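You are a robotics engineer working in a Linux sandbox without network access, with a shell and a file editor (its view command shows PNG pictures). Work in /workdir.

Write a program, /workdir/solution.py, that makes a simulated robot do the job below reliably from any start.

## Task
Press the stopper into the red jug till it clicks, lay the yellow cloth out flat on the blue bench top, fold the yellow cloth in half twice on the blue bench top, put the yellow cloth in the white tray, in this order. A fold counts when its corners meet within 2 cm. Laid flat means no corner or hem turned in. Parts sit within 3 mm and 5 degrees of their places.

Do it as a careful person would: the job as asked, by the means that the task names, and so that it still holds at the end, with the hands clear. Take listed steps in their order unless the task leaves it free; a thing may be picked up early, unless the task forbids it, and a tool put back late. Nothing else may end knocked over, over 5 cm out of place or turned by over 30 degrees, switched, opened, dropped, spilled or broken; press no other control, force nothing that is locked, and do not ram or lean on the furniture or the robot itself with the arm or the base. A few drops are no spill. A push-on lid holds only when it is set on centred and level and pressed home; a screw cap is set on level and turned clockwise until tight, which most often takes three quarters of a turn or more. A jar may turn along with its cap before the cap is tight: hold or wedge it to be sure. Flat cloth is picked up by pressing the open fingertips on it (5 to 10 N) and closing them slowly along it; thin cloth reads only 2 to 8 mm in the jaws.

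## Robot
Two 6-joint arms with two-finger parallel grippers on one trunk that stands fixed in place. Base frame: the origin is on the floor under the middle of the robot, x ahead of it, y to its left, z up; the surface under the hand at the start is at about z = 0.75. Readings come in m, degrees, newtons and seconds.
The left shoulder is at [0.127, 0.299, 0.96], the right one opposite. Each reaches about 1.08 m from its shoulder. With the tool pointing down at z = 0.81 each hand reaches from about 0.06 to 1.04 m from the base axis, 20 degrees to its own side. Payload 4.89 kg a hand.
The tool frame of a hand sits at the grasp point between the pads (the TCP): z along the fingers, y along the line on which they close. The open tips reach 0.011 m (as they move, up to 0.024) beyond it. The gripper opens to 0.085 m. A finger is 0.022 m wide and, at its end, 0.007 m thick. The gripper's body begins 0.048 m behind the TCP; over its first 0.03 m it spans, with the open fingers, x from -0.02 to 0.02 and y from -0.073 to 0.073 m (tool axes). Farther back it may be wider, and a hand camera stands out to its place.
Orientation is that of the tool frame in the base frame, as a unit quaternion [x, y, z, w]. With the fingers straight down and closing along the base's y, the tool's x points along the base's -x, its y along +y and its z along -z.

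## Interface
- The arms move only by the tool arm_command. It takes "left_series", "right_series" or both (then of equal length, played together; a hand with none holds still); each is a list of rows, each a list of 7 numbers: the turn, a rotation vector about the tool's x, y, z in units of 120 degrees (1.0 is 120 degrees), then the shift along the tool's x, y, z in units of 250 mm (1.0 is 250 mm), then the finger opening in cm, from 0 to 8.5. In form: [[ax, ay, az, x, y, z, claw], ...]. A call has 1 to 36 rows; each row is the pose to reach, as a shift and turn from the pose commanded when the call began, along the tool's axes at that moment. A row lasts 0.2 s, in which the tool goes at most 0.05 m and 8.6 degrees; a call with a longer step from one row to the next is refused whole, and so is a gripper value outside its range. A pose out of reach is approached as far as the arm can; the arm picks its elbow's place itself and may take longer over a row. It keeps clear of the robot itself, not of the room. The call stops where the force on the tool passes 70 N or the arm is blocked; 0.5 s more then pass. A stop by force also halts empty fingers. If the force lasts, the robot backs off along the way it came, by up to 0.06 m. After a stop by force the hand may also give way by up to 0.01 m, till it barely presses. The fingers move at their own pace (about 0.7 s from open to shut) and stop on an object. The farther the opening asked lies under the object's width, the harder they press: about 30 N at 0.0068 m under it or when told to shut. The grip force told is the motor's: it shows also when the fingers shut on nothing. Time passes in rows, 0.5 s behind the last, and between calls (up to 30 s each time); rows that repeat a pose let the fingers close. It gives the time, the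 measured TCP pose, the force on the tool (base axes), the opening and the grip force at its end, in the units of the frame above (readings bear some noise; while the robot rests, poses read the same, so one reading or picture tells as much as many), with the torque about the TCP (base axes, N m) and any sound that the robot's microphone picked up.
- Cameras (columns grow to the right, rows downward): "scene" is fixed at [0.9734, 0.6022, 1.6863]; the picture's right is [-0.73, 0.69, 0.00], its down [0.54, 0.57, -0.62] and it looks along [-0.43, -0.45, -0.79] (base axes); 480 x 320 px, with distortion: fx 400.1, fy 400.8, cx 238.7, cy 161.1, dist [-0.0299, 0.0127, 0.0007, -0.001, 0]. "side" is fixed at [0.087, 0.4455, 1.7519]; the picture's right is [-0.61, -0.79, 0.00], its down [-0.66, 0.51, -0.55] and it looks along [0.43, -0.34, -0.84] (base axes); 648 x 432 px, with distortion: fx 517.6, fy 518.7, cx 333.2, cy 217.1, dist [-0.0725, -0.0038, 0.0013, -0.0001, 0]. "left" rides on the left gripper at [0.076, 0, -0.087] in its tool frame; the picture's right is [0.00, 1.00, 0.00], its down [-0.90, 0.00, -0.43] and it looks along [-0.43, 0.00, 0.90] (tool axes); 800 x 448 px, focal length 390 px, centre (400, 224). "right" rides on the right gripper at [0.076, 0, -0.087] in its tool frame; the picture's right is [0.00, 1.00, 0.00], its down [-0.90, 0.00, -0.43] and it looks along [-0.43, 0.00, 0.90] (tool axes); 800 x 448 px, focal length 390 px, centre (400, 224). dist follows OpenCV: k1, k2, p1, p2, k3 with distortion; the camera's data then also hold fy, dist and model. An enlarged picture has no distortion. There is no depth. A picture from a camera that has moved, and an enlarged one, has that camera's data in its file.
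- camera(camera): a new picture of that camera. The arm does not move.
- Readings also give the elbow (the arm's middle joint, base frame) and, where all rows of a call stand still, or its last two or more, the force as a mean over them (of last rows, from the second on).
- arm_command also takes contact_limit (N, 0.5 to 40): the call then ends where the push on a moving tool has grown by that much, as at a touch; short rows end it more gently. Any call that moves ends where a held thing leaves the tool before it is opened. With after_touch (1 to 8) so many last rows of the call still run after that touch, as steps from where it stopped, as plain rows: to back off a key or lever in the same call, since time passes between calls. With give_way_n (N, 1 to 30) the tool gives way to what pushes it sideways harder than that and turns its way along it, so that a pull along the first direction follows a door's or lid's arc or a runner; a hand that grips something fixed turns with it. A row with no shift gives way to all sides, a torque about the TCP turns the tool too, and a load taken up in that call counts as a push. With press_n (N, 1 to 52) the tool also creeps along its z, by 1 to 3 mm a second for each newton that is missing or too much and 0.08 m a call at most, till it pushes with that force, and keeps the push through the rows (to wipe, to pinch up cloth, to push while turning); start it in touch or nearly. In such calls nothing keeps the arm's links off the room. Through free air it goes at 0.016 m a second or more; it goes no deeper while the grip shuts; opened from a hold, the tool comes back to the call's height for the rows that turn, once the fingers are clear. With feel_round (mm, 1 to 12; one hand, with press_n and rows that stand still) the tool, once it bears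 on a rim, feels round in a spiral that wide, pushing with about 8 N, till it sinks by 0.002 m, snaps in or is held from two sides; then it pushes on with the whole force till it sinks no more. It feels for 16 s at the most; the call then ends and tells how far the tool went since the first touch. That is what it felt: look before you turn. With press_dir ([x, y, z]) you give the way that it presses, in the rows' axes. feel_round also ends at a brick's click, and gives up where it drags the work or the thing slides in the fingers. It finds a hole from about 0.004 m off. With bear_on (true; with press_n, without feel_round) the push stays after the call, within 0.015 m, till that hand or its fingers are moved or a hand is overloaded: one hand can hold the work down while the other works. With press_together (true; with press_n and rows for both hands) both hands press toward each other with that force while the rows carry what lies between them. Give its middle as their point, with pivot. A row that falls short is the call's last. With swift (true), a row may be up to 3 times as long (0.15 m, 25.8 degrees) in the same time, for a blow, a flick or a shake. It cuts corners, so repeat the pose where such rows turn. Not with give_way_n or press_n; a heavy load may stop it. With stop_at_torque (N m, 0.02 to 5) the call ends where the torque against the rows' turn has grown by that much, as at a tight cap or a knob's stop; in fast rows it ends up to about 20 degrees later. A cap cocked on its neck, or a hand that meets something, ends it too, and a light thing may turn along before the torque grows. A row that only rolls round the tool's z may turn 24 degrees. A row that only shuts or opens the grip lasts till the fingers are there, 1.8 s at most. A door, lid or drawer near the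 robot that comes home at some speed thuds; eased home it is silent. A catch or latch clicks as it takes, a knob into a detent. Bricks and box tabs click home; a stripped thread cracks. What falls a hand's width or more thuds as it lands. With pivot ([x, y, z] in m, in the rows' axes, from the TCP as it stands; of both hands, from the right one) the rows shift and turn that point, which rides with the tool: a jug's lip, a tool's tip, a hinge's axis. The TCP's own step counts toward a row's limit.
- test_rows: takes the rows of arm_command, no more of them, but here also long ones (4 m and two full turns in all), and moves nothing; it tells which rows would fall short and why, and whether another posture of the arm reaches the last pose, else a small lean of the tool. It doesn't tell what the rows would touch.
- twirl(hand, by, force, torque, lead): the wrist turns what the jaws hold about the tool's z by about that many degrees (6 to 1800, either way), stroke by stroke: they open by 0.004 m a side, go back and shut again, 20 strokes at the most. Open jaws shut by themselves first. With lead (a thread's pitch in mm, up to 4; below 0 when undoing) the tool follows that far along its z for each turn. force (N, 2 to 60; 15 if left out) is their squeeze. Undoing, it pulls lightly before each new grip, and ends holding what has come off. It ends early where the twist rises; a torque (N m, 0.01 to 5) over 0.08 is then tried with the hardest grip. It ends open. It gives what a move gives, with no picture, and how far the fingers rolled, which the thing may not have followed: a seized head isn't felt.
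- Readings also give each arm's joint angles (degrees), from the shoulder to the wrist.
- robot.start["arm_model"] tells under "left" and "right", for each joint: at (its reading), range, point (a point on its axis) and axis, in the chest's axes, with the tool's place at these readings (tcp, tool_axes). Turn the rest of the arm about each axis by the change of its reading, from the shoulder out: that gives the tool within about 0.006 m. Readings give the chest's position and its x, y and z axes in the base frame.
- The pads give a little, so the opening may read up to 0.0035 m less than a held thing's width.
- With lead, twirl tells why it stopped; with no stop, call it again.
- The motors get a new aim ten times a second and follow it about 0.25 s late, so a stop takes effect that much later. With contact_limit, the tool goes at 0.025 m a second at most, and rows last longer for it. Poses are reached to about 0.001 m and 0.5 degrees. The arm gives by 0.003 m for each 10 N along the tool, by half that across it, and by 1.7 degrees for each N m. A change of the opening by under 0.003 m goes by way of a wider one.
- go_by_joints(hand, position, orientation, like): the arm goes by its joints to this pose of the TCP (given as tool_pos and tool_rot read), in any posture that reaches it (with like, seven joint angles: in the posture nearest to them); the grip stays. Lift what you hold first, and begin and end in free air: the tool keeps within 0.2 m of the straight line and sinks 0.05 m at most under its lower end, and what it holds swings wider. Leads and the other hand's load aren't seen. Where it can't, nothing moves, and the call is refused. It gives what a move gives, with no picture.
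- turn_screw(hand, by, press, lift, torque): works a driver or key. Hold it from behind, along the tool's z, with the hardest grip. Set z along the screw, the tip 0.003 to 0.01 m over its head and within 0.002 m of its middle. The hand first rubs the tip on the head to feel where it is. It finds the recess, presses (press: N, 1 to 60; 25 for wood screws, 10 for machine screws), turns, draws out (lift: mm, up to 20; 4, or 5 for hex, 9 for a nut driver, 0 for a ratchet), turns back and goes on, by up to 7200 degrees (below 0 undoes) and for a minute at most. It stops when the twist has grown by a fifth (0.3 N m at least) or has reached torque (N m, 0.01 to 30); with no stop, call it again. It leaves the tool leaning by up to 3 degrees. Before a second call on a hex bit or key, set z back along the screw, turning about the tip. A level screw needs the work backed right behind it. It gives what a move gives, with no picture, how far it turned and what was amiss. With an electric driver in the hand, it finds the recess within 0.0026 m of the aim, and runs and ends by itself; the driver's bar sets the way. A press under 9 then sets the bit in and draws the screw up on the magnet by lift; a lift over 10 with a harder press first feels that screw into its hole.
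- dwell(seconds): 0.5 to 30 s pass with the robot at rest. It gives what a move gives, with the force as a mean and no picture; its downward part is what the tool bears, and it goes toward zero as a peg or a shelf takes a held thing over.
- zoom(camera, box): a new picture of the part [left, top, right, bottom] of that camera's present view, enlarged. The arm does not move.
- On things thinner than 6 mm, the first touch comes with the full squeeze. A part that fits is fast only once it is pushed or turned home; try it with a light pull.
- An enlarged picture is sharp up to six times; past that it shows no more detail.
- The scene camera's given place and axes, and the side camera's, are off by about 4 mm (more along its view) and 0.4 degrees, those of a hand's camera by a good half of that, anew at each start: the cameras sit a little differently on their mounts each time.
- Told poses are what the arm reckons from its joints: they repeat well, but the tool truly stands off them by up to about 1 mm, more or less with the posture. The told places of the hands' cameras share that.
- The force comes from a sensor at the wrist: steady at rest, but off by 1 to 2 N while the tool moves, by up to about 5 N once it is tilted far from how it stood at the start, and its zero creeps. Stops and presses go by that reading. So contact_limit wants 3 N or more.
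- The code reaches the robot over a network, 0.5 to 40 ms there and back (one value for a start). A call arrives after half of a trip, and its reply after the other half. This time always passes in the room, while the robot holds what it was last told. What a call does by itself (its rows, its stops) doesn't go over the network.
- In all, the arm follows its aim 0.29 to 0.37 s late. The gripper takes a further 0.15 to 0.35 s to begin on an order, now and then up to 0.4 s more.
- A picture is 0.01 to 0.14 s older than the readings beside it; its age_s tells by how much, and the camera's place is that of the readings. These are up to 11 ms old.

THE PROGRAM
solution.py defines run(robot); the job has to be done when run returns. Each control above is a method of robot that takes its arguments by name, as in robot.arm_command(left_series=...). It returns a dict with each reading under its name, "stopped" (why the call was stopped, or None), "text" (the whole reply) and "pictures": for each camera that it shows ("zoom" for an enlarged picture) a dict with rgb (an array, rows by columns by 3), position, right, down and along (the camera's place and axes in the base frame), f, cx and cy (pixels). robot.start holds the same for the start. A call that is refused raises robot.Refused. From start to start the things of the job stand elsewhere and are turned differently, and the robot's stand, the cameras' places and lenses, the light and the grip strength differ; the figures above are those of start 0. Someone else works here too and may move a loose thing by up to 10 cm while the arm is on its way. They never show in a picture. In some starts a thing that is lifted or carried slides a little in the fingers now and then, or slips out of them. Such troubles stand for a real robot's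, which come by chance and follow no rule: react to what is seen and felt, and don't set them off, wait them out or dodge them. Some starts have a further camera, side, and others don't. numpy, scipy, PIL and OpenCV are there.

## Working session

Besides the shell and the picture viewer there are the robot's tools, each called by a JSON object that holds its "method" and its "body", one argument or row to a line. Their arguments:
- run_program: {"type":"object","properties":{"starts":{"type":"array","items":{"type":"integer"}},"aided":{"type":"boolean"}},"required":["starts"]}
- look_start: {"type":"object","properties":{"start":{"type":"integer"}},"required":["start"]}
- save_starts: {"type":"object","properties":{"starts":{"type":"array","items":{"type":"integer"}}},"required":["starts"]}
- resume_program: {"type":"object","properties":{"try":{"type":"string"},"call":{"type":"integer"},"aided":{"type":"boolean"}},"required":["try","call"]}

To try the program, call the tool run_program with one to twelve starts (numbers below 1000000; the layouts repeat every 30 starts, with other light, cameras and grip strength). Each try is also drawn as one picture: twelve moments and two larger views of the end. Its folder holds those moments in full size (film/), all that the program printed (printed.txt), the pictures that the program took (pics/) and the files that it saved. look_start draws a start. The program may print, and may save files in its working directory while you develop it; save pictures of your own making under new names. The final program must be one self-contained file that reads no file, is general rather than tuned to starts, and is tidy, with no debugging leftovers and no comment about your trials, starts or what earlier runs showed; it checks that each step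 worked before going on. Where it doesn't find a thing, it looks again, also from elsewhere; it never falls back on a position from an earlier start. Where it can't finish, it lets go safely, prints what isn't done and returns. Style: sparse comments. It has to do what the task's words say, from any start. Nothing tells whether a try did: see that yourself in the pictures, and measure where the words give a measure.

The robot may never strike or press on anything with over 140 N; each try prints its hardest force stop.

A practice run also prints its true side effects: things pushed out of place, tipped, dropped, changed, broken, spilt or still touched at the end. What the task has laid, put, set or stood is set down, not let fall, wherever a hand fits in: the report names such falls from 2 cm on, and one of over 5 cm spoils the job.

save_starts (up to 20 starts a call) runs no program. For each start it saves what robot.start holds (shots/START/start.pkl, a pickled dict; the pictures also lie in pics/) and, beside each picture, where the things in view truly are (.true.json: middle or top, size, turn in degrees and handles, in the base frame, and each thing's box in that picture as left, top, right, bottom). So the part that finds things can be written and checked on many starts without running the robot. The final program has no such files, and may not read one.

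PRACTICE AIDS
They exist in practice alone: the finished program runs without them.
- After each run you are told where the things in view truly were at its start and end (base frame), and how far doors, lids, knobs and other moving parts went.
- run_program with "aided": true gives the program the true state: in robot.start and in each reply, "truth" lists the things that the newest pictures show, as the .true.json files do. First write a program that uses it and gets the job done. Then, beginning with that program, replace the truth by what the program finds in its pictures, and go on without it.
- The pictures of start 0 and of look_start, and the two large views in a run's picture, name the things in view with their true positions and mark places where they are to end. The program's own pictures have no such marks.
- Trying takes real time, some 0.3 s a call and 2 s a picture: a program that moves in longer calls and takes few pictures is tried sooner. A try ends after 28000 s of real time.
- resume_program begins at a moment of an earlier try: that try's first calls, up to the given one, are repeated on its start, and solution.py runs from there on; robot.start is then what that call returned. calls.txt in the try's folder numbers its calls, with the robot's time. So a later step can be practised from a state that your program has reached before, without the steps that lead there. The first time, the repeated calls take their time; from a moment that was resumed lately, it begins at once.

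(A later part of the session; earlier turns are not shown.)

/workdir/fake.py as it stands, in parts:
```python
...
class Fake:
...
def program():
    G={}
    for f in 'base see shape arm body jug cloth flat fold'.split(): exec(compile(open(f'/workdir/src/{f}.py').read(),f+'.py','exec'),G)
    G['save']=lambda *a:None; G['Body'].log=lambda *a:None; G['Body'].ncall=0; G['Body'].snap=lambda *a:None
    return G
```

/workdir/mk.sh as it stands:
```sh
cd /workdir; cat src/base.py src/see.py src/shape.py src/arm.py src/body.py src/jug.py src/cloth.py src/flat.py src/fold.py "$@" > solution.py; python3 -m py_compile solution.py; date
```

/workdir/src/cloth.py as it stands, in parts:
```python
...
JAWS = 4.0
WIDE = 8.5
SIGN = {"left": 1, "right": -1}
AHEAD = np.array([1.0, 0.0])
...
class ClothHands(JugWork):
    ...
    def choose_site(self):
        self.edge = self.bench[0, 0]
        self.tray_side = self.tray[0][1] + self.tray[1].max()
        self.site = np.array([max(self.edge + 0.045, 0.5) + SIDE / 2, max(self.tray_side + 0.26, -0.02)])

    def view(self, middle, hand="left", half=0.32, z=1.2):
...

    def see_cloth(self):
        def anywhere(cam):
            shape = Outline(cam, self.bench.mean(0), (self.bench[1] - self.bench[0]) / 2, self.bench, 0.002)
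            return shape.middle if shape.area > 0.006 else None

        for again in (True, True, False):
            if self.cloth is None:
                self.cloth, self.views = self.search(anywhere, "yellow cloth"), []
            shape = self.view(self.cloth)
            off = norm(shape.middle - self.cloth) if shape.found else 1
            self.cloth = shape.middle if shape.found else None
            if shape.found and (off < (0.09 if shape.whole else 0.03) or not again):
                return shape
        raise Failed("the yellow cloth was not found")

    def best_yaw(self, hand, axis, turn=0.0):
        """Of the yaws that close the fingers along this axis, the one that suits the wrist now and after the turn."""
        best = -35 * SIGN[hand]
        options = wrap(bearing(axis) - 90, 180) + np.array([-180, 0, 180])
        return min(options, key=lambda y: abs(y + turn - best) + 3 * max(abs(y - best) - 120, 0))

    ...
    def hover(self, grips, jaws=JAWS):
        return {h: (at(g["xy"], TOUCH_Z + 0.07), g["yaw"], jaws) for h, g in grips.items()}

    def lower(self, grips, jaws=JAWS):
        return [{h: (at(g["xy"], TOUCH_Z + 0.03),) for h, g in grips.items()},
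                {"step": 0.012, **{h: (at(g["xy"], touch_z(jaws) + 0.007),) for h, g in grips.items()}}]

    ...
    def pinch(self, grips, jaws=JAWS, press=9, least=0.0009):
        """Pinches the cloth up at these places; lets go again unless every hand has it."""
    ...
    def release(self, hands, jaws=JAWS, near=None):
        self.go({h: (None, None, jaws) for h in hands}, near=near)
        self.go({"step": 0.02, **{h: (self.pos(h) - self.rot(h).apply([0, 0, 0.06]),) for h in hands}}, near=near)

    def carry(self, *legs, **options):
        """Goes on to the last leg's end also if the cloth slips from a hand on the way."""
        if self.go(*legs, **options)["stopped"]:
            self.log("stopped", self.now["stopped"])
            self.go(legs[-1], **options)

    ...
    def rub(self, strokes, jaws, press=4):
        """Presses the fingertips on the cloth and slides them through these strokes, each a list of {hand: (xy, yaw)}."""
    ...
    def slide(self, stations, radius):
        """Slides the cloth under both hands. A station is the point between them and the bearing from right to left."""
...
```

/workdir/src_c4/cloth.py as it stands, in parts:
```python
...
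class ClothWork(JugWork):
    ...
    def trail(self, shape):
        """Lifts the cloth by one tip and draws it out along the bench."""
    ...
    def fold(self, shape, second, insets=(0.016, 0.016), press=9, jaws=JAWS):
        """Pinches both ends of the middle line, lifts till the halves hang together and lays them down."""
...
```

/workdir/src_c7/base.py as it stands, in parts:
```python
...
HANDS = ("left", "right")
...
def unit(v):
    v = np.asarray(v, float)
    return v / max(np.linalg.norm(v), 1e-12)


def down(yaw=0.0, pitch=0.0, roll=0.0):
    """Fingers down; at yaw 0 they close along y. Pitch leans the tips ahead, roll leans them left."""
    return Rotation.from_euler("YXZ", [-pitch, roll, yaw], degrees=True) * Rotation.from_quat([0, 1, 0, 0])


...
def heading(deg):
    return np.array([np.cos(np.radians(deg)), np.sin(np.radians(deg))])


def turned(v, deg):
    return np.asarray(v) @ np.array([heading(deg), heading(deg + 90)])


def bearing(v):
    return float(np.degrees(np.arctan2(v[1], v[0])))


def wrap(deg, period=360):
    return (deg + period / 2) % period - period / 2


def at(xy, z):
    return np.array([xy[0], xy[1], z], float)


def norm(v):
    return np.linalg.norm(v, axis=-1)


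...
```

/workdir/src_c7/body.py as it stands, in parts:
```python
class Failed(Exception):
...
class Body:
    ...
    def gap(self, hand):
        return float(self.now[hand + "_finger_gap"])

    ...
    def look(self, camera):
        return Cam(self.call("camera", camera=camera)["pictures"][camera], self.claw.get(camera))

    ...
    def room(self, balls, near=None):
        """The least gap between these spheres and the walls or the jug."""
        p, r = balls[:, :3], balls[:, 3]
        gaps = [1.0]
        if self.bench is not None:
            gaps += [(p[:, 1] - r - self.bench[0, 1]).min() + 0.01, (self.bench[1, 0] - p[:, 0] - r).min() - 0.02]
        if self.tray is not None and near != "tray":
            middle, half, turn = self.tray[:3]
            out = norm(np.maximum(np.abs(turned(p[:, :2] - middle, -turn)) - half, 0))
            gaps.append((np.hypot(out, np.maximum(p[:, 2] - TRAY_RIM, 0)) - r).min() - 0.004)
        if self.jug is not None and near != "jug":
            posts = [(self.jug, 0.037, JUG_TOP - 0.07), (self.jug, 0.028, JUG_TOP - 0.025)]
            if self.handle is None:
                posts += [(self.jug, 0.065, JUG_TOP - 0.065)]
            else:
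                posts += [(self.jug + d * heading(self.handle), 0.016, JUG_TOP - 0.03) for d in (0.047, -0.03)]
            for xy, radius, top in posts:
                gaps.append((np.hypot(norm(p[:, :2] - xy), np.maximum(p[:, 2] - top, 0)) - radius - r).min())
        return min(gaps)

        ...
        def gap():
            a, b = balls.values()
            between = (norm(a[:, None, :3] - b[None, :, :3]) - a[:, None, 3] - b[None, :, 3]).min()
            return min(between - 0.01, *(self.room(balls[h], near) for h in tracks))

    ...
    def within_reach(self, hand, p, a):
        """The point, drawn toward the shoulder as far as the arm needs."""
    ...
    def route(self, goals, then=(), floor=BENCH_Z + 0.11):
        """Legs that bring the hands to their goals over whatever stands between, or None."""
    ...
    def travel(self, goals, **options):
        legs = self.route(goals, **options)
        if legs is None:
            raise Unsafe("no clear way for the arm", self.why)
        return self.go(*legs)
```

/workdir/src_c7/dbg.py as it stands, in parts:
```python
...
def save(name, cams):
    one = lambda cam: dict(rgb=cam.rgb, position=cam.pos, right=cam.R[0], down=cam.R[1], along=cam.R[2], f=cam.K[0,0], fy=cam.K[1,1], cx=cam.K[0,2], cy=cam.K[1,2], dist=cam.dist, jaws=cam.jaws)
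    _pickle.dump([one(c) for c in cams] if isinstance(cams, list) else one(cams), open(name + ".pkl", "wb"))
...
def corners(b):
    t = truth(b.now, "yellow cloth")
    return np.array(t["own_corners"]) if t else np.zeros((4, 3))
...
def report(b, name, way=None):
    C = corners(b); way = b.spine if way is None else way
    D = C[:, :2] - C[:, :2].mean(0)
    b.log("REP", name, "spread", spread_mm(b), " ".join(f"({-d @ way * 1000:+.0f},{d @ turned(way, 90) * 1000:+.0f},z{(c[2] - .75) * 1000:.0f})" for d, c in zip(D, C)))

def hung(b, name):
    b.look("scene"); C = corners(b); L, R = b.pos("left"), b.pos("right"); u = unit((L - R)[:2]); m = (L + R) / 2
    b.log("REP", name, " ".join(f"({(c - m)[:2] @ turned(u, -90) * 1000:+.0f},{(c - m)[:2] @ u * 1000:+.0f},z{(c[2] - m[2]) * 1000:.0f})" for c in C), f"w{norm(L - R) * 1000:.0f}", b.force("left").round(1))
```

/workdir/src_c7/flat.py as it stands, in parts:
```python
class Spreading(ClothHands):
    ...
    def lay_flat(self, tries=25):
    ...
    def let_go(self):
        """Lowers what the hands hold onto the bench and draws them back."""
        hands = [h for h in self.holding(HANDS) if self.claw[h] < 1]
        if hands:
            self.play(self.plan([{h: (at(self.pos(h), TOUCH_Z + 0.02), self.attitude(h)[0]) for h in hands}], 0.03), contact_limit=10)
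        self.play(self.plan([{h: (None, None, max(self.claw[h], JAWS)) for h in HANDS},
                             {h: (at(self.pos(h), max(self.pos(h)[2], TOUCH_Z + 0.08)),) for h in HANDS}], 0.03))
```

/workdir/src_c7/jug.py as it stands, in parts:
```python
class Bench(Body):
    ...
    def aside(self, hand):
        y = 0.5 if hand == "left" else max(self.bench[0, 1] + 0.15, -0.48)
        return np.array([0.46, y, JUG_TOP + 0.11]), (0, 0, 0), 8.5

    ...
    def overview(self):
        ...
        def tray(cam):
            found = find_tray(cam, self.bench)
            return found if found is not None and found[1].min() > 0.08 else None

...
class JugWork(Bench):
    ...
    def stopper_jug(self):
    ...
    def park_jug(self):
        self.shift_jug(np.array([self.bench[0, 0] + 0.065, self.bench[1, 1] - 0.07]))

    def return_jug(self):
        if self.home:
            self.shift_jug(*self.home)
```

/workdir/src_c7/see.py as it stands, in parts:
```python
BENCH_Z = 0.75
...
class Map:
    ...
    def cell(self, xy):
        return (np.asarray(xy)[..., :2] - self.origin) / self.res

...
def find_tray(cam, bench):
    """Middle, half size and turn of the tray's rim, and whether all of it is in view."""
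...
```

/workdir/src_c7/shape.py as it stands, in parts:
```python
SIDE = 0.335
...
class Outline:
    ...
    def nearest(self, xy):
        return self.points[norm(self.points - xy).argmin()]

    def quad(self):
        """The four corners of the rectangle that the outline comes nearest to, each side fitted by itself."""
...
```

View /workdir/v/a.jpg

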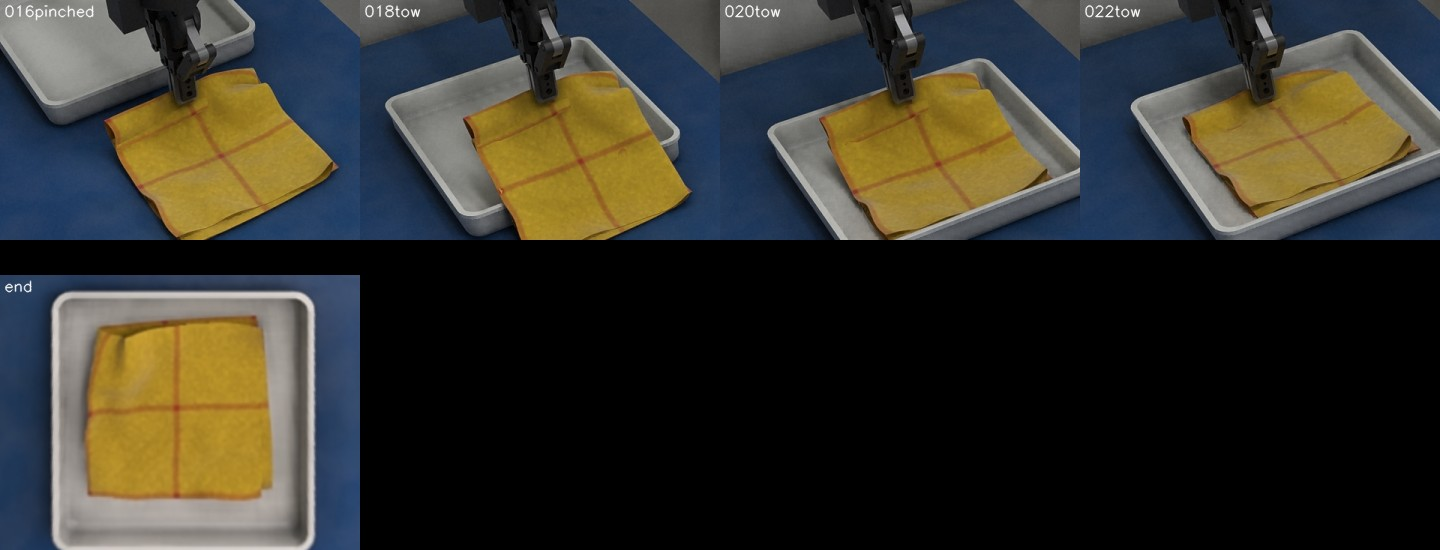

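```bash
cd /workdir && python3 - <<'P'
s=open('src/body.py').read()
s=s.replace('''            out = norm(np.maximum(np.abs(turned(p[:, :2] - middle, -turn)) - half, 0))
''','''            out = np.abs(turned(p[:, :2] - middle, -turn)) - half
            out = np.where(out.max(1) > 0, norm(np.maximum(out, 0)), np.maximum(-out.max(1) - 0.006, 0))
''')
open('src/body.py','w').write(s)
s=open('src/shape.py').read()
s+='''
    def bias(self):
        """The diagonal along which the cloth gives more: it runs through the corner where the dark hems meet."""
        m, q = self.map, self.quad()
        orange = (m.rgb[..., 0] - m.rgb[..., 1]) / (m.rgb[..., 0] + 8)
        dark = []
        for a, b in zip(q, np.roll(q, -1, 0)):
            line, inward = np.linspace(a, b, 40)[2:-2], turned(unit(b - a), 90)
            tint = [np.median(ndimage.map_coordinates(orange, m.cell(line + d * inward).T, order=1)) for d in (0.003, 0.005, 0.007, 0.025)]
            dark.append(max(tint[:3]) - tint[3])
        k = max(range(4), key=lambda k: min(dark[k - 1], dark[k]) + norm(q[k] - q[k - 2]))
        return unit(q[k] - q[k - 2])
'''
open('src/shape.py','w').write(s)
P
cat > src/fold.py <<'E'


V = dict(hem=0.008, spine=0.004)
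Fold = namedtuple("Fold", "jaws hang finish")
FIRST, SECOND = Fold(JAWS, 0.172, 0.14), Fold(WIDE, 0.158, 0.105)
HALF = SIDE / 2


class Folding(Spreading):
    """Folds the cloth by its middle line: the halves hang together and are laid down toward the robot."""

    def __init__(self, robot):
        super().__init__(robot)
        self.spine = -AHEAD

    def brushed(self, grips, swing, middle, fold):
        """Legs that hang the held spine, brush the free hems along till they trail together, and lay it about the middle."""
        centre = np.mean([g["xy"] for g in grips.values()], 0)

        def pose(xy, z, part=1.0, lean=0):
            return {h: (at(xy + turned(g["xy"] - centre, swing * part) * 0.985, BENCH_Z + z), (g["yaw"] + swing * part, lean))
                    for h, g in grips.items()}

        end = middle - (fold.finish - 0.03) * AHEAD
        touch, top = end + (fold.finish + 0.07) * AHEAD, fold.hang + 0.06
        rise = [pose(centre + (touch - centre) * t, top, t) for t in (0, 0.33, 0.67, 1)]
        brush = [pose(touch - 0.01 * AHEAD, fold.hang - 0.015), pose(touch - 0.07 * AHEAD, fold.hang - 0.02)]
        lay = [pose(end + 0.4 * fold.finish * AHEAD, 0.095, lean=17), pose(end + 0.012 * AHEAD, 0.06, lean=35),
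               dict(pose(end, 0.039, lean=35), step=0.012)]
        leave = {h: (p - down(*a).apply([0, 0, 0.06]), None, 2.5) for h, (p, a) in pose(end, 0.039, lean=35).items()}
        return rise, brush, lay, leave

    def across(self, shape, a, b):
        """Grips at both ends of a line across the cloth, the jaws closing square to it, and that line's bearing."""
        ends = dict(zip(HANDS, sorted([a, b], key=lambda p: -p[1])))
        line, grips = unit(ends["left"] - ends["right"]), {}
        for h, s in SIGN.items():
            edge = shape.nearest(ends[h])
            grips[h] = dict(edge=edge, xy=ends[h] + line * ((edge - ends[h]) @ line - s * 0.016), yaw=bearing(line) - 90 - 90 * s)
        return grips, bearing(line)

    def double(self, grips, line, fold):
        shut = {h: (None, None, 0.0) for h in grips}
        for shift in ([x, y] for x in (0, -0.02) for y in (0, -0.04, 0.04)):
            middle = np.array([max(self.edge + 0.125, 0.58), self.site[1]]) + shift
            rise, brush, lay, leave = self.brushed(grips, wrap(90 - line), middle, fold)
            if self.route(self.hover(grips, fold.jaws), self.lower(grips, fold.jaws) + [shut] + rise + brush + lay + [leave]):
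                break
        else:
            self.log("no fold", self.why)
            return False
        self.log("fold", middle, grips, fold, corners(self).ravel())
        if not self.pinch(grips, fold.jaws):
            return False
        self.carry(*rise, step=0.03)
        hung(self, "hang %s" % [self.gap(h) for h in HANDS])
        self.carry(*brush, step=0.02)
        self.carry(*lay, step=0.025)
        hung(self, "down")
        self.release(HANDS, 2.5)
        self.cloth, self.spine = middle, -AHEAD
        return True

    def is_neat(self, shape, length, slack):
        """Whether the outline is a clean rectangle of this length by half the cloth's side."""
        sides = sorted(shape.sides(), key=lambda s: s.length)
        self.log("neat?", *(f"{bearing(s.out):.0f}:{s.length * 1000:.0f}/{s.ragged * 1000:.0f}/{s.missing * 1000:.0f}" for s in shape.sides()))
        report(self, "seen")
        return shape.whole and all(abs(s.length - due) < slack and s.ragged < slack and s.missing < 1.5 * slack
                                   for s, due in zip(sides, (HALF, HALF, length, length)))

    def fold_once(self, shape):
        """Returns the way to turn the strip so that the end where its lower layer sticks out lies far from the robot."""
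        sides = shape.sides()
        k = min((0, 1), key=lambda k: abs(sides[k].out[0]))
        grips, line = self.across(shape, sides[k].middle, sides[k + 2].middle)
        self.log("bias", shape.bias())
        return self.double(grips, line, FIRST) and np.sign(turned(shape.bias(), 90 - line).prod())

    def turn_strip(self, shape, sense):
        side = max(shape.sides(), key=lambda s: s.length)
        line = wrap(bearing(side.out), 180) + 90 - 20 * sense
        goal = np.array([max(self.edge + 0.2, 0.6), self.site[1]])
        if not self.slide([(shape.quad().mean(0), line), (goal, 90 + 52 * sense)], 0.12):
            return False
        self.cloth, self.spine = goal, turned(self.spine, 72 * sense)
        return True

    def fold_again(self, shape):
        sides = shape.sides()
        k = max((0, 1), key=lambda k: sides[k].length)
        grips, line = self.across(shape, sides[k].middle, sides[k + 2].middle)
        for h, g in grips.items():
            g["xy"] += heading(line - 90) * (V["spine"] if self.spine[1] * SIGN[h] > 0 else V["hem"])
        return self.double(grips, line, SECOND)

    def fold_twice(self, shape, slack):
        """The outline of the folded cloth, or None if a fold came out badly."""
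        sense = self.fold_once(shape)
        if not sense:
            return None
        shape = self.see_cloth()
        if not self.is_neat(shape, SIDE, slack) or not self.turn_strip(shape, sense):
            return None
        for _ in range(3):
            shape = self.see_cloth()
            if not self.is_neat(shape, SIDE, slack):
                return None
            if self.fold_again(shape):
                shape = self.see_cloth()
                return shape if self.is_neat(shape, HALF, slack) else None
        return None


class Stowing(Folding):
    """Tows the folded cloth into the tray, so that its corners lie together all the way."""

    def spine_of(self, shape):
        return max(shape.sides(), key=lambda s: s.out @ self.spine)

    def check_tray(self):
        """Looks at the tray and at the cloth beside it; the cloth's outline."""
        for _ in range(3):
            p = self.within_reach("right", at(self.tray[0] + [-0.12, 0.1], 1.2), 0)
            self.travel({"right": (p, (0, 0, 0), WIDE), "left": self.aside("left")})
            cam = self.look("right")
            save(f"tray{self.ncall:03d}", cam)
            found = find_tray(cam, self.bench)
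            self.log("tray", found, self.tray)
            if found is not None and found[3] and np.ptp(found[1]) < 0.012:
                self.tray = found
                return
            if found is not None:
                self.tray = (found[0], *self.tray[1:])

    def spin(self, shape, way, goal):
        """Slides the folded cloth under one open hand till it lies at the goal with its spine this way."""
        out, middle = self.spine_of(shape).out, shape.quad().mean(0)
        turn = wrap(bearing(way) - bearing(out))
        yaw = self.best_yaw("right", turned(out, 90), turn)
        steps = np.linspace(0, 1, int(max(abs(turn) / 5, norm(goal - middle) / 0.014)) + 2)
        if not self.rub([[{"right": (middle + (goal - middle) * t, yaw + turn * t)} for t in steps]], {"right": WIDE}):
            return False
        self.cloth, self.spine = goal, way
        return True

    def tow(self, side, middle, way):
        grip = dict(edge=side.middle, out=side.out, xy=side.middle + 0.005 * side.out, yaw=self.best_yaw("right", side.out))
        if not self.pinch({"right": grip}, 4.5, 7):
            return False
        yaw = grip["yaw"] + wrap(bearing(way) - bearing(side.out))
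        legs = [{"right": (at(grip["xy"], BENCH_Z + 0.11),)}]
        legs += [{"right": (at(middle + d * way, BENCH_Z + z), yaw)} for d, z in ((-0.06, 0.115), (0.04, 0.09), (0.068, 0.06), (0.076, 0.04))]
        self.carry(*legs, step=0.02, near="tray")
        self.release(["right"], 2.5, "tray")
        self.cloth = middle
        return True

    def stow(self, shape, slack):
        """True once the cloth is seen to lie folded inside the tray."""
        self.check_tray()
        for _ in range(6):
            middle, half, turn = self.tray[:3]
            way, side = heading(turn - 90), self.spine_of(shape)
            ready = middle - 0.265 * way
            if norm(shape.middle - ready) > 0.025 or side.out @ way < 0.98:
                self.spin(shape, way, ready)
            else:
                self.tow(side, middle, way)
            shape = self.see_cloth("right")
            if not self.is_neat(shape, HALF, slack):
                return False
            if (np.abs(turned(shape.points - middle, -turn)) < half).all():
                return True
        return False


class Job(Stowing):
    def do_cloth(self, rounds=2):
        self.choose_site()
        for _ in range(rounds):
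            slack = 0.02
            try:
                shape = self.fold_twice(self.lay_flat(), slack)
                if shape and self.stow(shape, slack):
                    return
            except Unsafe as e:
                self.log("UNSAFE", e)
                self.let_go()
            self.hints, self.trailing = [], None
            self.log("REDO")
        raise Failed("the cloth is not folded and in the tray")
E
python3 - <<'P'
s=open('/workdir/src/cloth.py').read()
s=s.replace('def see_cloth(self):','def see_cloth(self, hand="left"):').replace('shape = self.view(self.cloth)','shape = self.view(self.cloth, hand)')
open('/workdir/src/cloth.py','w').write(s)
P
cat > src/e2.py <<'E'

@guarded
def run(robot):
    b = Job(robot)
    b.overview()
    b.log("bench", b.bench, b.tray)
    b.stopper_jug()
    b.log("STOPPERED")
    b.park_jug()
    b.log("PARKED")
    try:
        b.do_cloth()
        b.log("STOWED")
    except Failed as e:
        b.log("FAILED", e)
    b.return_jug()
    b.log("DONE")
E
cat > t20.py <<'E'
from fake import *
import traceback
G=program(); G['hung']=G['report']=lambda *a:None; G['corners']=lambda b:np.zeros(3)
sq=np.array([[-1,-1],[1,-1],[1,1],[-1,1]])*0.1675
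for n in eval(sys.argv[1]):
    r=Fake(n); b=G['Job'](r); b.bench=r.bench; b.tray=(r.tray,np.array([.115,.115]),0.,True); b.jug=np.array([b.bench[0, 0] + 0.065, b.bench[1, 1] - 0.07]); b.choose_site()
    def put(c,a,sc=1,h="left"): r.cloth=c+turned(sq*sc,a); b.cloth=c; return b.see_cloth(h)
    o=[]
    def t(name,f):
        try: v=f(); o.append(f"{name}:{'Y' if v else str(getattr(b,'why','')).replace('array','').replace(' ','')[:70]}")
        except Exception as e: o.append(f"{name}:EXC{str(e).replace('np.float64','')[:200]} {[f.name+str(f.lineno) for f in traceback.extract_tb(e.__traceback__)][2:]}")
    for a in (2,35): t('f1',lambda:b.fold_once(put(b.site,a)))
    c=b.cloth
    for s in (1,-1):
        b.spine=-np.array([1.,0])
        t('turn',lambda:b.turn_strip(put(c,90,[1,.49]),s))
        t('f2',lambda:b.fold_again(put(b.cloth,90+72*s,[1,.49])))
    t('tray',lambda:b.check_tray() or norm(b.tray[0]-r.tray)<0.004)
    t('spin',lambda:b.spin(put(c,0,.49),heading(-90),r.tray+[0,.265]))
    t('tow',lambda:b.tow(b.spine_of(put(r.tray+[0,.265],0,.49,"right")),r.tray,heading(-90)))
    t('see',lambda:put(r.tray,0,.49,"right").whole)
    t('fetch',lambda:b.trail(put(r.tray,0,.49)))
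    print(n,b.site,*o)
E
sh mk.sh src/dbg.py src/e2.py; timeout 560 python3 t20.py 'range(0,30,2)'
```

```text
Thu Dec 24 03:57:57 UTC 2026
0 [0.667 0.085] f1:Y f1:Y turn:Y f2:Y turn:Y f2:Y tray:Y spin:Y tow:Y see:Y fetch:Y
2 [ 0.667 -0.015] f1:Y f1:Y turn:Y f2:Y turn:Y f2:Y tray:Y spin:Y tow:Y see:Y fetch:Y
4 [ 0.693 -0.015] f1:Y f1:Y turn:Y f2:Y turn:Y f2:Y tray:Y spin:Y tow:Y see:Y fetch:Y
6 [ 0.743 -0.015] f1:Y f1:Y turn:Y f2:Y turn:Y f2:Y tray:Y spin:Y tow:Y see:Y fetch:Y
8 [0.743 0.085] f1:Y f1:Y turn:Y f2:Y turn:Y f2:Y tray:Y spin:Y tow:Y see:Y fetch:Y
10 [ 0.667 -0.02 ] f1:Y f1:Y turn:Y f2:Y turn:Y f2:Y tray:Y spin:Y tow:Y see:Y fetch:Y
12 [0.667 0.085] f1:Y f1:Y turn:Y f2:Y turn:Y f2:Y tray:Y spin:Y tow:Y see:Y fetch:Y
14 [ 0.667 -0.015] f1:Y f1:Y turn:Y f2:Y turn:Y f2:Y tray:Y spin:Y tow:Y see:Y fetch:Y
16 [0.667 0.035] f1:Y f1:Y turn:Y f2:Y turn:Y f2:Y tray:Y spin:Y tow:Y see:Y fetch:Y
18 [0.693 0.085] f1:Y f1:Y turn:Y f2:Y turn:Y f2:Y tray:Y spin:Y tow:Y see:Y fetch:Y
20 [0.693 0.085] f1:Y f1:Y turn:Y f2:Y turn:Y f2:Y tray:Y spin:Y tow:Y see:Y fetch:Y
22 [0.667 0.035] f1:Y f1:Y turn:Y f2:Y turn:Y f2:Y tray:Y spin:Y tow:Y see:Y fetch:Y
24 [ 0.743 -0.02 ] f1:Y f1:Y turn:Y f2:Y turn:Y f2:Y tray:Y spin:Y tow:Y see:Y fetch:Y
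26 [0.667 0.085] f1:Y f1:Y turn:Y f2:Y turn:Y f2:Y tray:Y spin:Y tow:Y see:Y fetch:Y
28 [0.693 0.085] f1:Y f1:Y turn:Y f2:Y turn:Y f2:Y tray:Y spin:Y tow:Y see:Y fetch:Y
```

{"method": "run_program", "body": {
  "starts": [32,36,39,41,42,43],
  "aided": true
}}

```text
start 32: the program ran to its end; ended at 83 s after 53 calls; force stops 0; side effects: none; picture: runs/061_start32/film.png
truly, at the start (base frame, m): small red jug middle [0.481, 0.068, 0.842], turned 80.0 degrees; small black stopper middle [0.53, 0.332, 0.77], turned -147.0 degrees; yellow cloth middle [0.635, 0.167, 0.77], its own corners [[0.55, 0.217, 0.751], [0.624, 0.102, 0.751], [0.615, 0.094, 0.767], [0.659, 0.27, 0.751]], 25% lying open; blue bench top top [0.675, -0.07, 0.75], turned -90.0 degrees; tray top [0.545, -0.39, 0.754], turned -90.0 degrees; white tray middle [0.545, -0.39, 0.766], turned -90.0 degrees
truly, at the end (base frame, m): small red jug middle [0.392, 0.459, 0.842], turned 80.0 degrees; small black stopper middle [0.394, 0.471, 0.931], turned -146.0 degrees; yellow cloth middle [0.635, 0.167, 0.77], its own corners [[0.55, 0.217, 0.751], [0.624, 0.102, 0.751], [0.615, 0.094, 0.767], [0.659, 0.27, 0.751]], 25% lying open; blue bench top top [0.675, -0.07, 0.75], turned -90.0 degrees; tray top [0.545, -0.39, 0.754], turned -90.0 degrees; white tray middle [0.545, -0.39, 0.766], turned -90.0 degrees; yellow dust cap middle [0.41, 0.82, 0.758], turned -90.0 degrees
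EXC

start 36: the program ran to its end; ended at 110 s after 61 calls; force stops 0; side effects: none; picture: runs/061_start36/film.png
truly, at the start (base frame, m): small red jug middle [0.669, 0.186, 0.842], turned -144.0 degrees; small black stopper middle [0.664, 0.318, 0.77], turned 68.0 degrees; yellow cloth middle [0.877, 0.183, 0.767], its own corners [[0.78, 0.223, 0.751], [0.859, 0.107, 0.751], [0.866, 0.068, 0.78], [0.949, 0.268, 0.751]], 33% lying open; blue bench top top [0.875, -0.07, 0.75], turned -90.0 degrees; tray top [0.745, -0.39, 0.754], turned -90.0 degrees; white tray middle [0.745, -0.39, 0.766], turned -90.0 degrees
truly, at the end (base frame, m): small red jug middle [0.606, 0.476, 0.842], turned -144.0 degrees; small black stopper middle [0.597, 0.469, 0.931], turned 69.0 degrees; yellow cloth middle [0.877, 0.183, 0.767], its own corners [[0.78, 0.223, 0.751], [0.859, 0.107, 0.751], [0.866, 0.068, 0.78], [0.949, 0.268, 0.751]], 33% lying open; blue bench top top [0.875, -0.07, 0.75], turned -90.0 degrees; tray top [0.745, -0.39, 0.754], turned -90.0 degrees; white tray middle [0.745, -0.39, 0.766], turned -90.0 degrees; yellow dust cap middle [0.61, 0.82, 0.758], turned -90.0 degrees; yellow dust cap middle [0.682, 0.82, 0.758], turned -90.0 degrees
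EXC

start 39: the program ran to its end; ended at 1157 s after 523 calls; force stops 0; side effects: none; picture: runs/061_start39/film.png
truly, at the start (base frame, m): small red jug middle [0.456, 0.155, 0.842], turned -58.0 degrees; small black stopper middle [0.516, 0.283, 0.77], turned 6.0 degrees; yellow cloth middle [0.713, 0.253, 0.769], its own corners [[0.621, 0.269, 0.775], [0.671, 0.15, 0.77], [0.719, 0.153, 0.751], [0.721, 0.375, 0.751]], 27% lying open; blue bench top top [0.675, -0.02, 0.75], turned -90.0 degrees; tray top [0.545, -0.34, 0.754], turned -90.0 degrees; white tray middle [0.545, -0.34, 0.766], turned -90.0 degrees
truly, at the end (base frame, m): small red jug middle [0.456, 0.155, 0.842], turned -58.0 degrees; small black stopper middle [0.462, 0.145, 0.931], turned 0.0 degrees; yellow cloth middle [0.541, -0.078, 0.754], its own corners [[0.475, 0.001, 0.751], [0.509, 0.0, 0.751], [0.47, 0.014, 0.751], [0.466, -0.001, 0.751]], 27% lying open; blue bench top top [0.675, -0.02, 0.75], turned -90.0 degrees; tray top [0.545, -0.34, 0.754], turned -90.0 degrees; white tray middle [0.545, -0.34, 0.766], turned -90.0 degrees

start 41: the program ran to its end; ended at 758 s after 344 calls; force stops 0; side effects: none; picture: runs/061_start41/film.png
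truly, at the start (base frame, m): small red jug middle [0.513, 0.199, 0.842], turned -65.0 degrees; small black stopper middle [0.487, 0.367, 0.77], turned -93.0 degrees; yellow cloth middle [0.747, 0.283, 0.772], its own corners [[0.653, 0.308, 0.771], [0.724, 0.211, 0.751], [0.699, 0.215, 0.778], [0.764, 0.384, 0.751]], 24% lying open; blue bench top top [0.725, -0.02, 0.75], turned -90.0 degrees; tray top [0.595, -0.34, 0.754], turned -90.0 degrees; white tray middle [0.595, -0.34, 0.766], turned -90.0 degrees
truly, at the end (base frame, m): small red jug middle [0.51, 0.195, 0.843], turned -63.0 degrees; small black stopper middle [0.515, 0.184, 0.931], turned -91.0 degrees; yellow cloth middle [0.567, 0.037, 0.752], its own corners [[0.767, 0.155, 0.755], [0.664, -0.159, 0.751], [0.388, -0.093, 0.756], [0.463, 0.201, 0.774]], 92% lying open; blue bench top top [0.725, -0.02, 0.75], turned -90.0 degrees; tray top [0.595, -0.34, 0.754], turned -90.0 degrees; white tray middle [0.595, -0.34, 0.766], turned -90.0 degrees

start 42: the program ran to its end; ended at 735 s after 345 calls; force stops 1, the hardest at 70 N; side effects: none; picture: runs/061_start42/film.png
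truly, at the start (base frame, m): small red jug middle [0.536, 0.266, 0.842], turned -52.0 degrees; small black stopper middle [0.489, 0.425, 0.77], turned -88.0 degrees; yellow cloth middle [0.785, 0.272, 0.769], its own corners [[0.696, 0.289, 0.77], [0.762, 0.18, 0.774], [0.798, 0.15, 0.751], [0.817, 0.38, 0.751]], 31% lying open; blue bench top top [0.775, 0.03, 0.75], turned -90.0 degrees; tray top [0.645, -0.29, 0.754], turned -90.0 degrees; white tray middle [0.645, -0.29, 0.766], turned -90.0 degrees
truly, at the end (base frame, m): small red jug middle [0.536, 0.269, 0.842], turned -51.0 degrees; small black stopper middle [0.543, 0.262, 0.931], turned -86.0 degrees; yellow cloth middle [0.661, 0.092, 0.753], its own corners [[0.81, -0.064, 0.751], [0.507, -0.071, 0.751], [0.518, 0.254, 0.75], [0.8, 0.259, 0.751]], 88% lying open; blue bench top top [0.775, 0.03, 0.75], turned -90.0 degrees; tray top [0.645, -0.29, 0.754], turned -90.0 degrees; white tray middle [0.645, -0.29, 0.766], turned -90.0 degrees

start 43: the program ran to its end; ended at 697 s after 323 calls; force stops 0; side effects: none; picture: runs/061_start43/film.png
truly, at the start (base frame, m): small red jug middle [0.574, 0.218, 0.842], turned 7.0 degrees; small black stopper middle [0.514, 0.374, 0.77], turned -74.0 degrees; yellow cloth middle [0.812, 0.237, 0.771], its own corners [[0.742, 0.281, 0.782], [0.783, 0.172, 0.751], [0.766, 0.178, 0.765], [0.862, 0.353, 0.751]], 25% lying open; blue bench top top [0.775, -0.02, 0.75], turned -90.0 degrees; tray top [0.645, -0.34, 0.754], turned -90.0 degrees
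truly, at the end (base frame, m): small red jug middle [0.574, 0.218, 0.842], turned 7.0 degrees; small black stopper middle [0.586, 0.219, 0.931], turned -75.0 degrees; yellow cloth middle [0.568, 0.043, 0.756], its own corners [[0.645, 0.11, 0.751], [0.636, 0.129, 0.751], [0.646, 0.12, 0.751], [0.652, 0.099, 0.756]], 26% lying open; blue bench top top [0.775, -0.02, 0.75], turned -90.0 degrees; tray top [0.645, -0.34, 0.754], turned -90.0 degrees; white tray middle [0.645, -0.34, 0.766], turned -90.0 degrees
```

```bash
cd /workdir; cat > sum.sh <<'E'
cd /workdir; for d in runs/$1*; do echo "== $d"; grep -E '^\[[^]]*\] (REP|neat|REDO|UNSAFE|FAILED|STOW|STOPP|PARK|DONE|no fold|stopped|not there)' $d/log.txt | sed 's/np.float64//g; s/array//g; s/  */ /g; s/ [0-9]*s c/ c/' | cut -c1-170; grep -A30 Traceback $d/log.txt | tail -5 | cut -c1-300; done
E
sh sum.sh 061
```

```text
== runs/061_start32
[37.5 c24] STOPPERED
    self.locate_jug()
    ~~~~~~~~~~~~~~~^^
  File "solution.py", line 717, in locate_jug
    raise Failed("the jug's mouth was not found")
<run_path>.Failed: the jug's mouth was not found
== runs/061_start36
[40.9 c24] STOPPERED
    self.locate_jug()
    ~~~~~~~~~~~~~~~^^
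  File "solution.py", line 717, in locate_jug
    raise Failed("the jug's mouth was not found")
<run_path>.Failed: the jug's mouth was not found
== runs/061_start39
[41.4 c24] STOPPERED
[55.4 c33] PARKED
[489.4 c225] REP hang [0.0021, 0.0021] (-4,+165,z-174) (-6,-165,z-176) (-8,-173,z-175) (-18,+156,z-173) w290 [-0.7 0.2 0.2]
[494.6 c228] REP down (+162,+166,z-37) (+163,-169,z-38) (+158,-175,z-38) (+158,+162,z-38) w293 [0.3 0.3 0.8]
[501.6 c232] neat? -180:331/3/2 -91:164/1/1 -0:338/5/9 92:166/1/6
[501.6 c232] REP seen spread 340 (+2,-170,z2) (+2,+164,z1) (-3,+170,z1) (-3,-166,z1)
[520.1 c239] neat? -108:332/2/0 -19:168/1/1 72:337/4/9 163:168/1/5
[520.1 c239] REP seen spread 339 (+3,-169,z2) (+2,+165,z1) (-4,+170,z1) (-1,-165,z1)
[543.9 c250] REP hang [0.0033, 0.0036] (-4,+76,z-156) (-2,+88,z-137) (+2,+79,z-160) (-3,+74,z-159) w135 [-0.2 -0.3 0.5]
[548.9 c253] REP down (+127,+85,z-38) (+127,+91,z-38) (+145,+81,z-37) (+142,+74,z-38) w134 [0.2 1. 0.6]
[555.9 c257] neat? -175:165/2/3 -90:166/2/2 1:172/5/8 92:177/1/11
[555.9 c257] REP seen spread 21 (-8,-3,z1) (-7,-9,z1) (+10,+2,z2) (+6,+8,z1)
[579.1 c270] neat? -90:170/4/6 -4:166/1/3 85:174/1/4 177:183/3/10
[579.1 c270] REP seen spread 21 (-8,-3,z1) (-7,-8,z1) (+9,+3,z2) (+5,+9,z1)
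[582.2 c272] UNSAFE ('no clear way for the arm', ('gap', (0.00422852651829682), [(0.00422852651829682)], ((([ 0.5406, -0.1757, 0.7963]), ([0.3435, 0.2288, 0.1153]), 4.5),
[583.3 c273] REDO
[1052.2 c466] REP hang [0.0021, 0.0021] (+10,+162,z-171) (-8,+153,z-164) (+8,-164,z-175) (+9,-161,z-174) w294 [-0.7 -0.1 0.7]
[1057.5 c469] REP down (+159,+163,z-38) (+130,+146,z-34) (+154,-163,z-38) (+160,-159,z-38) w292 [ 0. -0.4 1.2]
[1064.5 c473] neat? -180:333/7/9 -90:163/2/1 0:333/3/8 90:163/5/9
[1064.5 c473] REP seen spread 326 (+8,-166,z1) (-20,-150,z6) (+3,+160,z1) (+8,+156,z1)
[1082.7 c480] neat? -108:333/9/10 -19:167/3/1 72:332/1/10 161:163/4/5
[1082.7 c480] REP seen spread 326 (+9,-166,z1) (-18,-152,z6) (+2,+161,z1) (+6,+157,z1)
[1101.8 c491] REP hang [0.0132, 0.0027] (-14,+73,z-156) (-14,+47,z-155) (+3,+84,z-150) (+2,+88,z-134) w132 [ 0.1 0. -0.3]
[1106.8 c494] REP down (+124,+79,z-38) (+130,+46,z-38) (+137,+87,z-38) (+127,+89,z-38) w133 [-0.2 -0.1 1.2]
[1113.8 c498] neat? -175:163/3/6 -93:165/1/1 1:183/5/13 94:174/3/11
[1113.8 c498] REP seen spread 42 (-4,-4,z1) (-0,+29,z1) (+8,-12,z1) (-2,-13,z1)
[1137.0 c511] neat? -95:167/3/6 -11:169/2/1 83:181/4/11 174:176/3/6
[1137.0 c511] REP seen spread 43 (-2,-5,z1) (-4,+29,z1) (+10,-10,z1) (-4,-14,z1)
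[1140.2 c513] UNSAFE ('no clear way for the arm', ('gap', (0.00018808303505632798), [(0.00018808303505632798)], ((([ 0.53 , -0.172 , 0.7789]), ([-4.8144, -0.2194, 0.2386]
[1141.3 c514] REDO
[1141.3 c514] FAILED the cloth is not folded and in the tray
[1157.0 c523] DONE
== runs/061_start41
[41.1 c24] STOPPERED
[55.0 c33] PARKED
[249.0 c117] REP hang [0.0023, 0.002] (+10,-165,z-174) (+21,+163,z-174) (-4,+169,z-172) (+10,-162,z-176) w298 [0.3 0.7 0. ]
[254.2 c120] REP down (+163,-167,z-38) (+164,+165,z-36) (+159,+168,z-38) (+160,-165,z-38) w297 [1.5 1.3 3.2]
[260.8 c124] neat? -92:168/1/1 -1:340/5/4 91:167/1/9 179:332/5/1
[260.8 c124] REP seen spread 335 (+1,+167,z1) (+3,-164,z3) (-2,-168,z1) (-1,+165,z1)
[279.3 c131] neat? -162:169/1/1 -71:340/3/4 20:170/2/8 109:336/2/1
[279.3 c131] REP seen spread 335 (+5,+167,z1) (-0,-164,z3) (-6,-168,z1) (+2,+165,z1)
[303.4 c142] REP hang [0.0032, 0.0032] (-9,-78,z-158) (+22,-89,z-135) (-6,-76,z-159) (-11,-73,z-161) w134 [0.4 0.7 0.2]
[308.5 c145] REP down (+132,-84,z-38) (+124,-94,z-36) (+141,-82,z-37) (+140,-77,z-38) w134 [1.5 0.8 2.5]
[315.1 c149] neat? -92:170/3/1 0:179/4/11 92:170/1/14 180:167/3/3
[315.1 c149] REP seen spread 23 (-3,-1,z1) (-11,+9,z3) (+7,-2,z2) (+5,-8,z1)
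[338.2 c162] neat? -91:170/4/5 -1:173/3/1 90:180/5/12 -178:171/1/15
[338.2 c162] REP seen spread 23 (-3,+0,z1) (-10,+9,z3) (+7,-2,z2) (+6,-7,z1)
[341.2 c164] UNSAFE ('no clear way for the arm', ('gap', (0.005235342710180961), [(0.005235342710180961)], ((([ 0.5913, -0.1756, 0.7963]), ([-0.8014, 0.2268, -0.3454]), 4
[342.4 c165] REDO
[712.0 c319] REDO
[712.0 c319] FAILED the cloth is not folded and in the tray
[757.6 c344] DONE
== runs/061_start42
[38.5 c24] STOPPERED
[51.1 c33] PARKED
[377.4 c169] REP hang [0.0019, 0.0022] (+5,-165,z-172) (+11,+160,z-172) (+10,+168,z-170) (+3,-159,z-174) w289 [-0.1 0.2 0.6]
[382.4 c172] REP down (+135,-150,z-22) (+159,+162,z-38) (+158,+169,z-36) (+156,-162,z-27) w288 [-2.1 0.5 -1.3]
[388.9 c176] neat? -180:327/8/1 -93:162/5/3 -0:345/5/12 94:165/4/13
[388.9 c176] REP seen spread 331 (-17,+155,z17) (+6,-157,z1) (+6,-164,z1) (+4,+167,z12)
[407.0 c183] neat? -108:327/4/1 -22:166/2/2 72:345/6/13 165:169/2/12
[407.0 c183] REP seen spread 330 (-16,+155,z17) (+7,-157,z1) (+5,-164,z1) (+4,+166,z10)
[428.6 c194] REP hang [0.0041, 0.0037] (+16,+80,z-147) (-9,+74,z-158) (-11,+80,z-156) (+3,+87,z-135) w131 [-0.1 -0.2 -0.1]
[433.4 c197] REP down (+137,+84,z-31) (+135,+79,z-38) (+129,+86,z-39) (+126,+90,z-36) w130 [-1.5 0.5 -1.6]
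[439.7 c201] neat? -92:164/2/3 -1:172/3/7 91:163/2/10 178:162/1/3
[439.7 c201] REP seen spread 14 (+5,+1,z8) (+3,+6,z2) (-3,-1,z1) (-6,-5,z4)
[461.4 c214] neat? -179:164/3/11 -92:166/1/4 -1:170/1/2 90:171/3/5
[461.4 c214] REP seen spread 15 (+6,+1,z9) (+3,+6,z2) (-3,-1,z1) (-5,-6,z4)
[464.5 c216] UNSAFE ('no clear way for the arm', ('gap', (0.005215415228881994), [(0.005215415228881994)], ((([ 0.6388, -0.1129, 0.7789]), ([-1.8337, 0.1201, 0.3419]), 4.
[465.6 c217] REDO
[719.8 c336] REDO
[719.8 c336] FAILED the cloth is not folded and in the tray
[735.1 c345] DONE
== runs/061_start43
[40.1 c24] STOPPERED
[54.1 c33] PARKED
[193.8 c95] REP hang [0.002, 0.0024] (-5,+170,z-176) (+2,+158,z-174) (+5,-163,z-176) (-9,-157,z-176) w293 [-0.9 -0.5 -0.1]
[199.1 c98] REP down (+161,+174,z-38) (+164,+162,z-38) (+161,-168,z-38) (+161,-161,z-38) w292 [-0.3 -0.1 1.3]
[206.1 c102] neat? -91:170/1/2 1:341/6/10 92:164/1/7 180:333/5/1
[206.1 c102] REP seen spread 341 (-1,-172,z1) (+2,-160,z1) (-0,+169,z1) (-0,+163,z1)
[224.8 c109] neat? -163:168/1/2 -71:342/5/8 19:168/1/7 109:337/4/2
[224.8 c109] REP seen spread 341 (-1,-172,z1) (+2,-161,z1) (-0,+169,z1) (-1,+164,z1)
[248.9 c120] REP hang [0.0031, 0.0037] (-2,-83,z-161) (+0,-88,z-134) (-18,-61,z-172) (-12,-61,z-168) w133 [-0.5 -0.4 0.1]
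[253.9 c123] REP down (+145,-89,z-38) (+126,-91,z-38) (+138,-75,z-38) (+144,-70,z-38) w132 [-0.4 -0.2 1.4]
[260.6 c127] neat? -91:172/2/7 -1:186/3/5 95:166/1/13 177:168/3/5
[260.6 c127] REP seen spread 27 (+7,+7,z1) (-12,+10,z1) (-1,-6,z1) (+5,-11,z1)
[283.7 c140] neat? -173:167/1/13 -89:173/2/8 3:171/4/5 93:184/9/4
[283.7 c140] REP seen spread 27 (+8,+7,z1) (-11,+11,z1) (-1,-6,z1) (+5,-11,z1)
[286.9 c142] UNSAFE ('no clear way for the arm', ('gap', (0.005172619472650512), [(0.005172619472650512)], ((([ 0.6458, -0.1608, 0.7789]), ([0.8008, 0.3406, 0.4607]), 4.5
[288.1 c143] REDO
[614.3 c282] REP hang [0.0024, 0.0024] (+19,+164,z-160) (-8,-155,z-175) (-9,-164,z-170) (-10,+157,z-165) w292 [-0.2 -0.2 -0.1]
[619.6 c285] REP down (+151,+166,z-17) (+163,-161,z-39) (+155,-167,z-39) (+153,+164,z-37) w291 [-0.7 -0.3 1.2]
[626.6 c289] neat? 180:333/5/7 -91:166/2/2 -0:340/2/9 92:167/1/7
[626.6 c289] REP seen spread 333 (-5,-165,z22) (+8,+162,z1) (+1,+167,z1) (-4,-163,z2)
[645.2 c296] neat? -107:336/3/9 -18:166/1/2 72:335/2/8 162:170/3/11
[645.2 c296] REP seen spread 329 (-5,-163,z23) (+8,+160,z1) (+1,+165,z1) (-4,-162,z3)
[668.8 c307] REP hang [0.0031, 0.0027] (-33,+55,z-163) (-3,+86,z-136) (+3,+73,z-156) (-9,+53,z-172) w131 [-0.5 -0.2 0.2]
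[673.8 c310] REP down (+137,+71,z-38) (+127,+90,z-38) (+137,+81,z-38) (+144,+60,z-33) w132 [-0.6 -0.2 1.7]
[680.6 c314] neat? 178:160/3/3 -97:173/9/6 2:192/4/23 94:160/4/13
[680.6 c314] REP seen spread 34 (+0,+4,z1) (-9,-15,z1) (+1,-6,z1) (+7,+15,z6)
[680.6 c314] REDO
[680.6 c314] FAILED the cloth is not folded and in the tray
[697.4 c323] DONE
```

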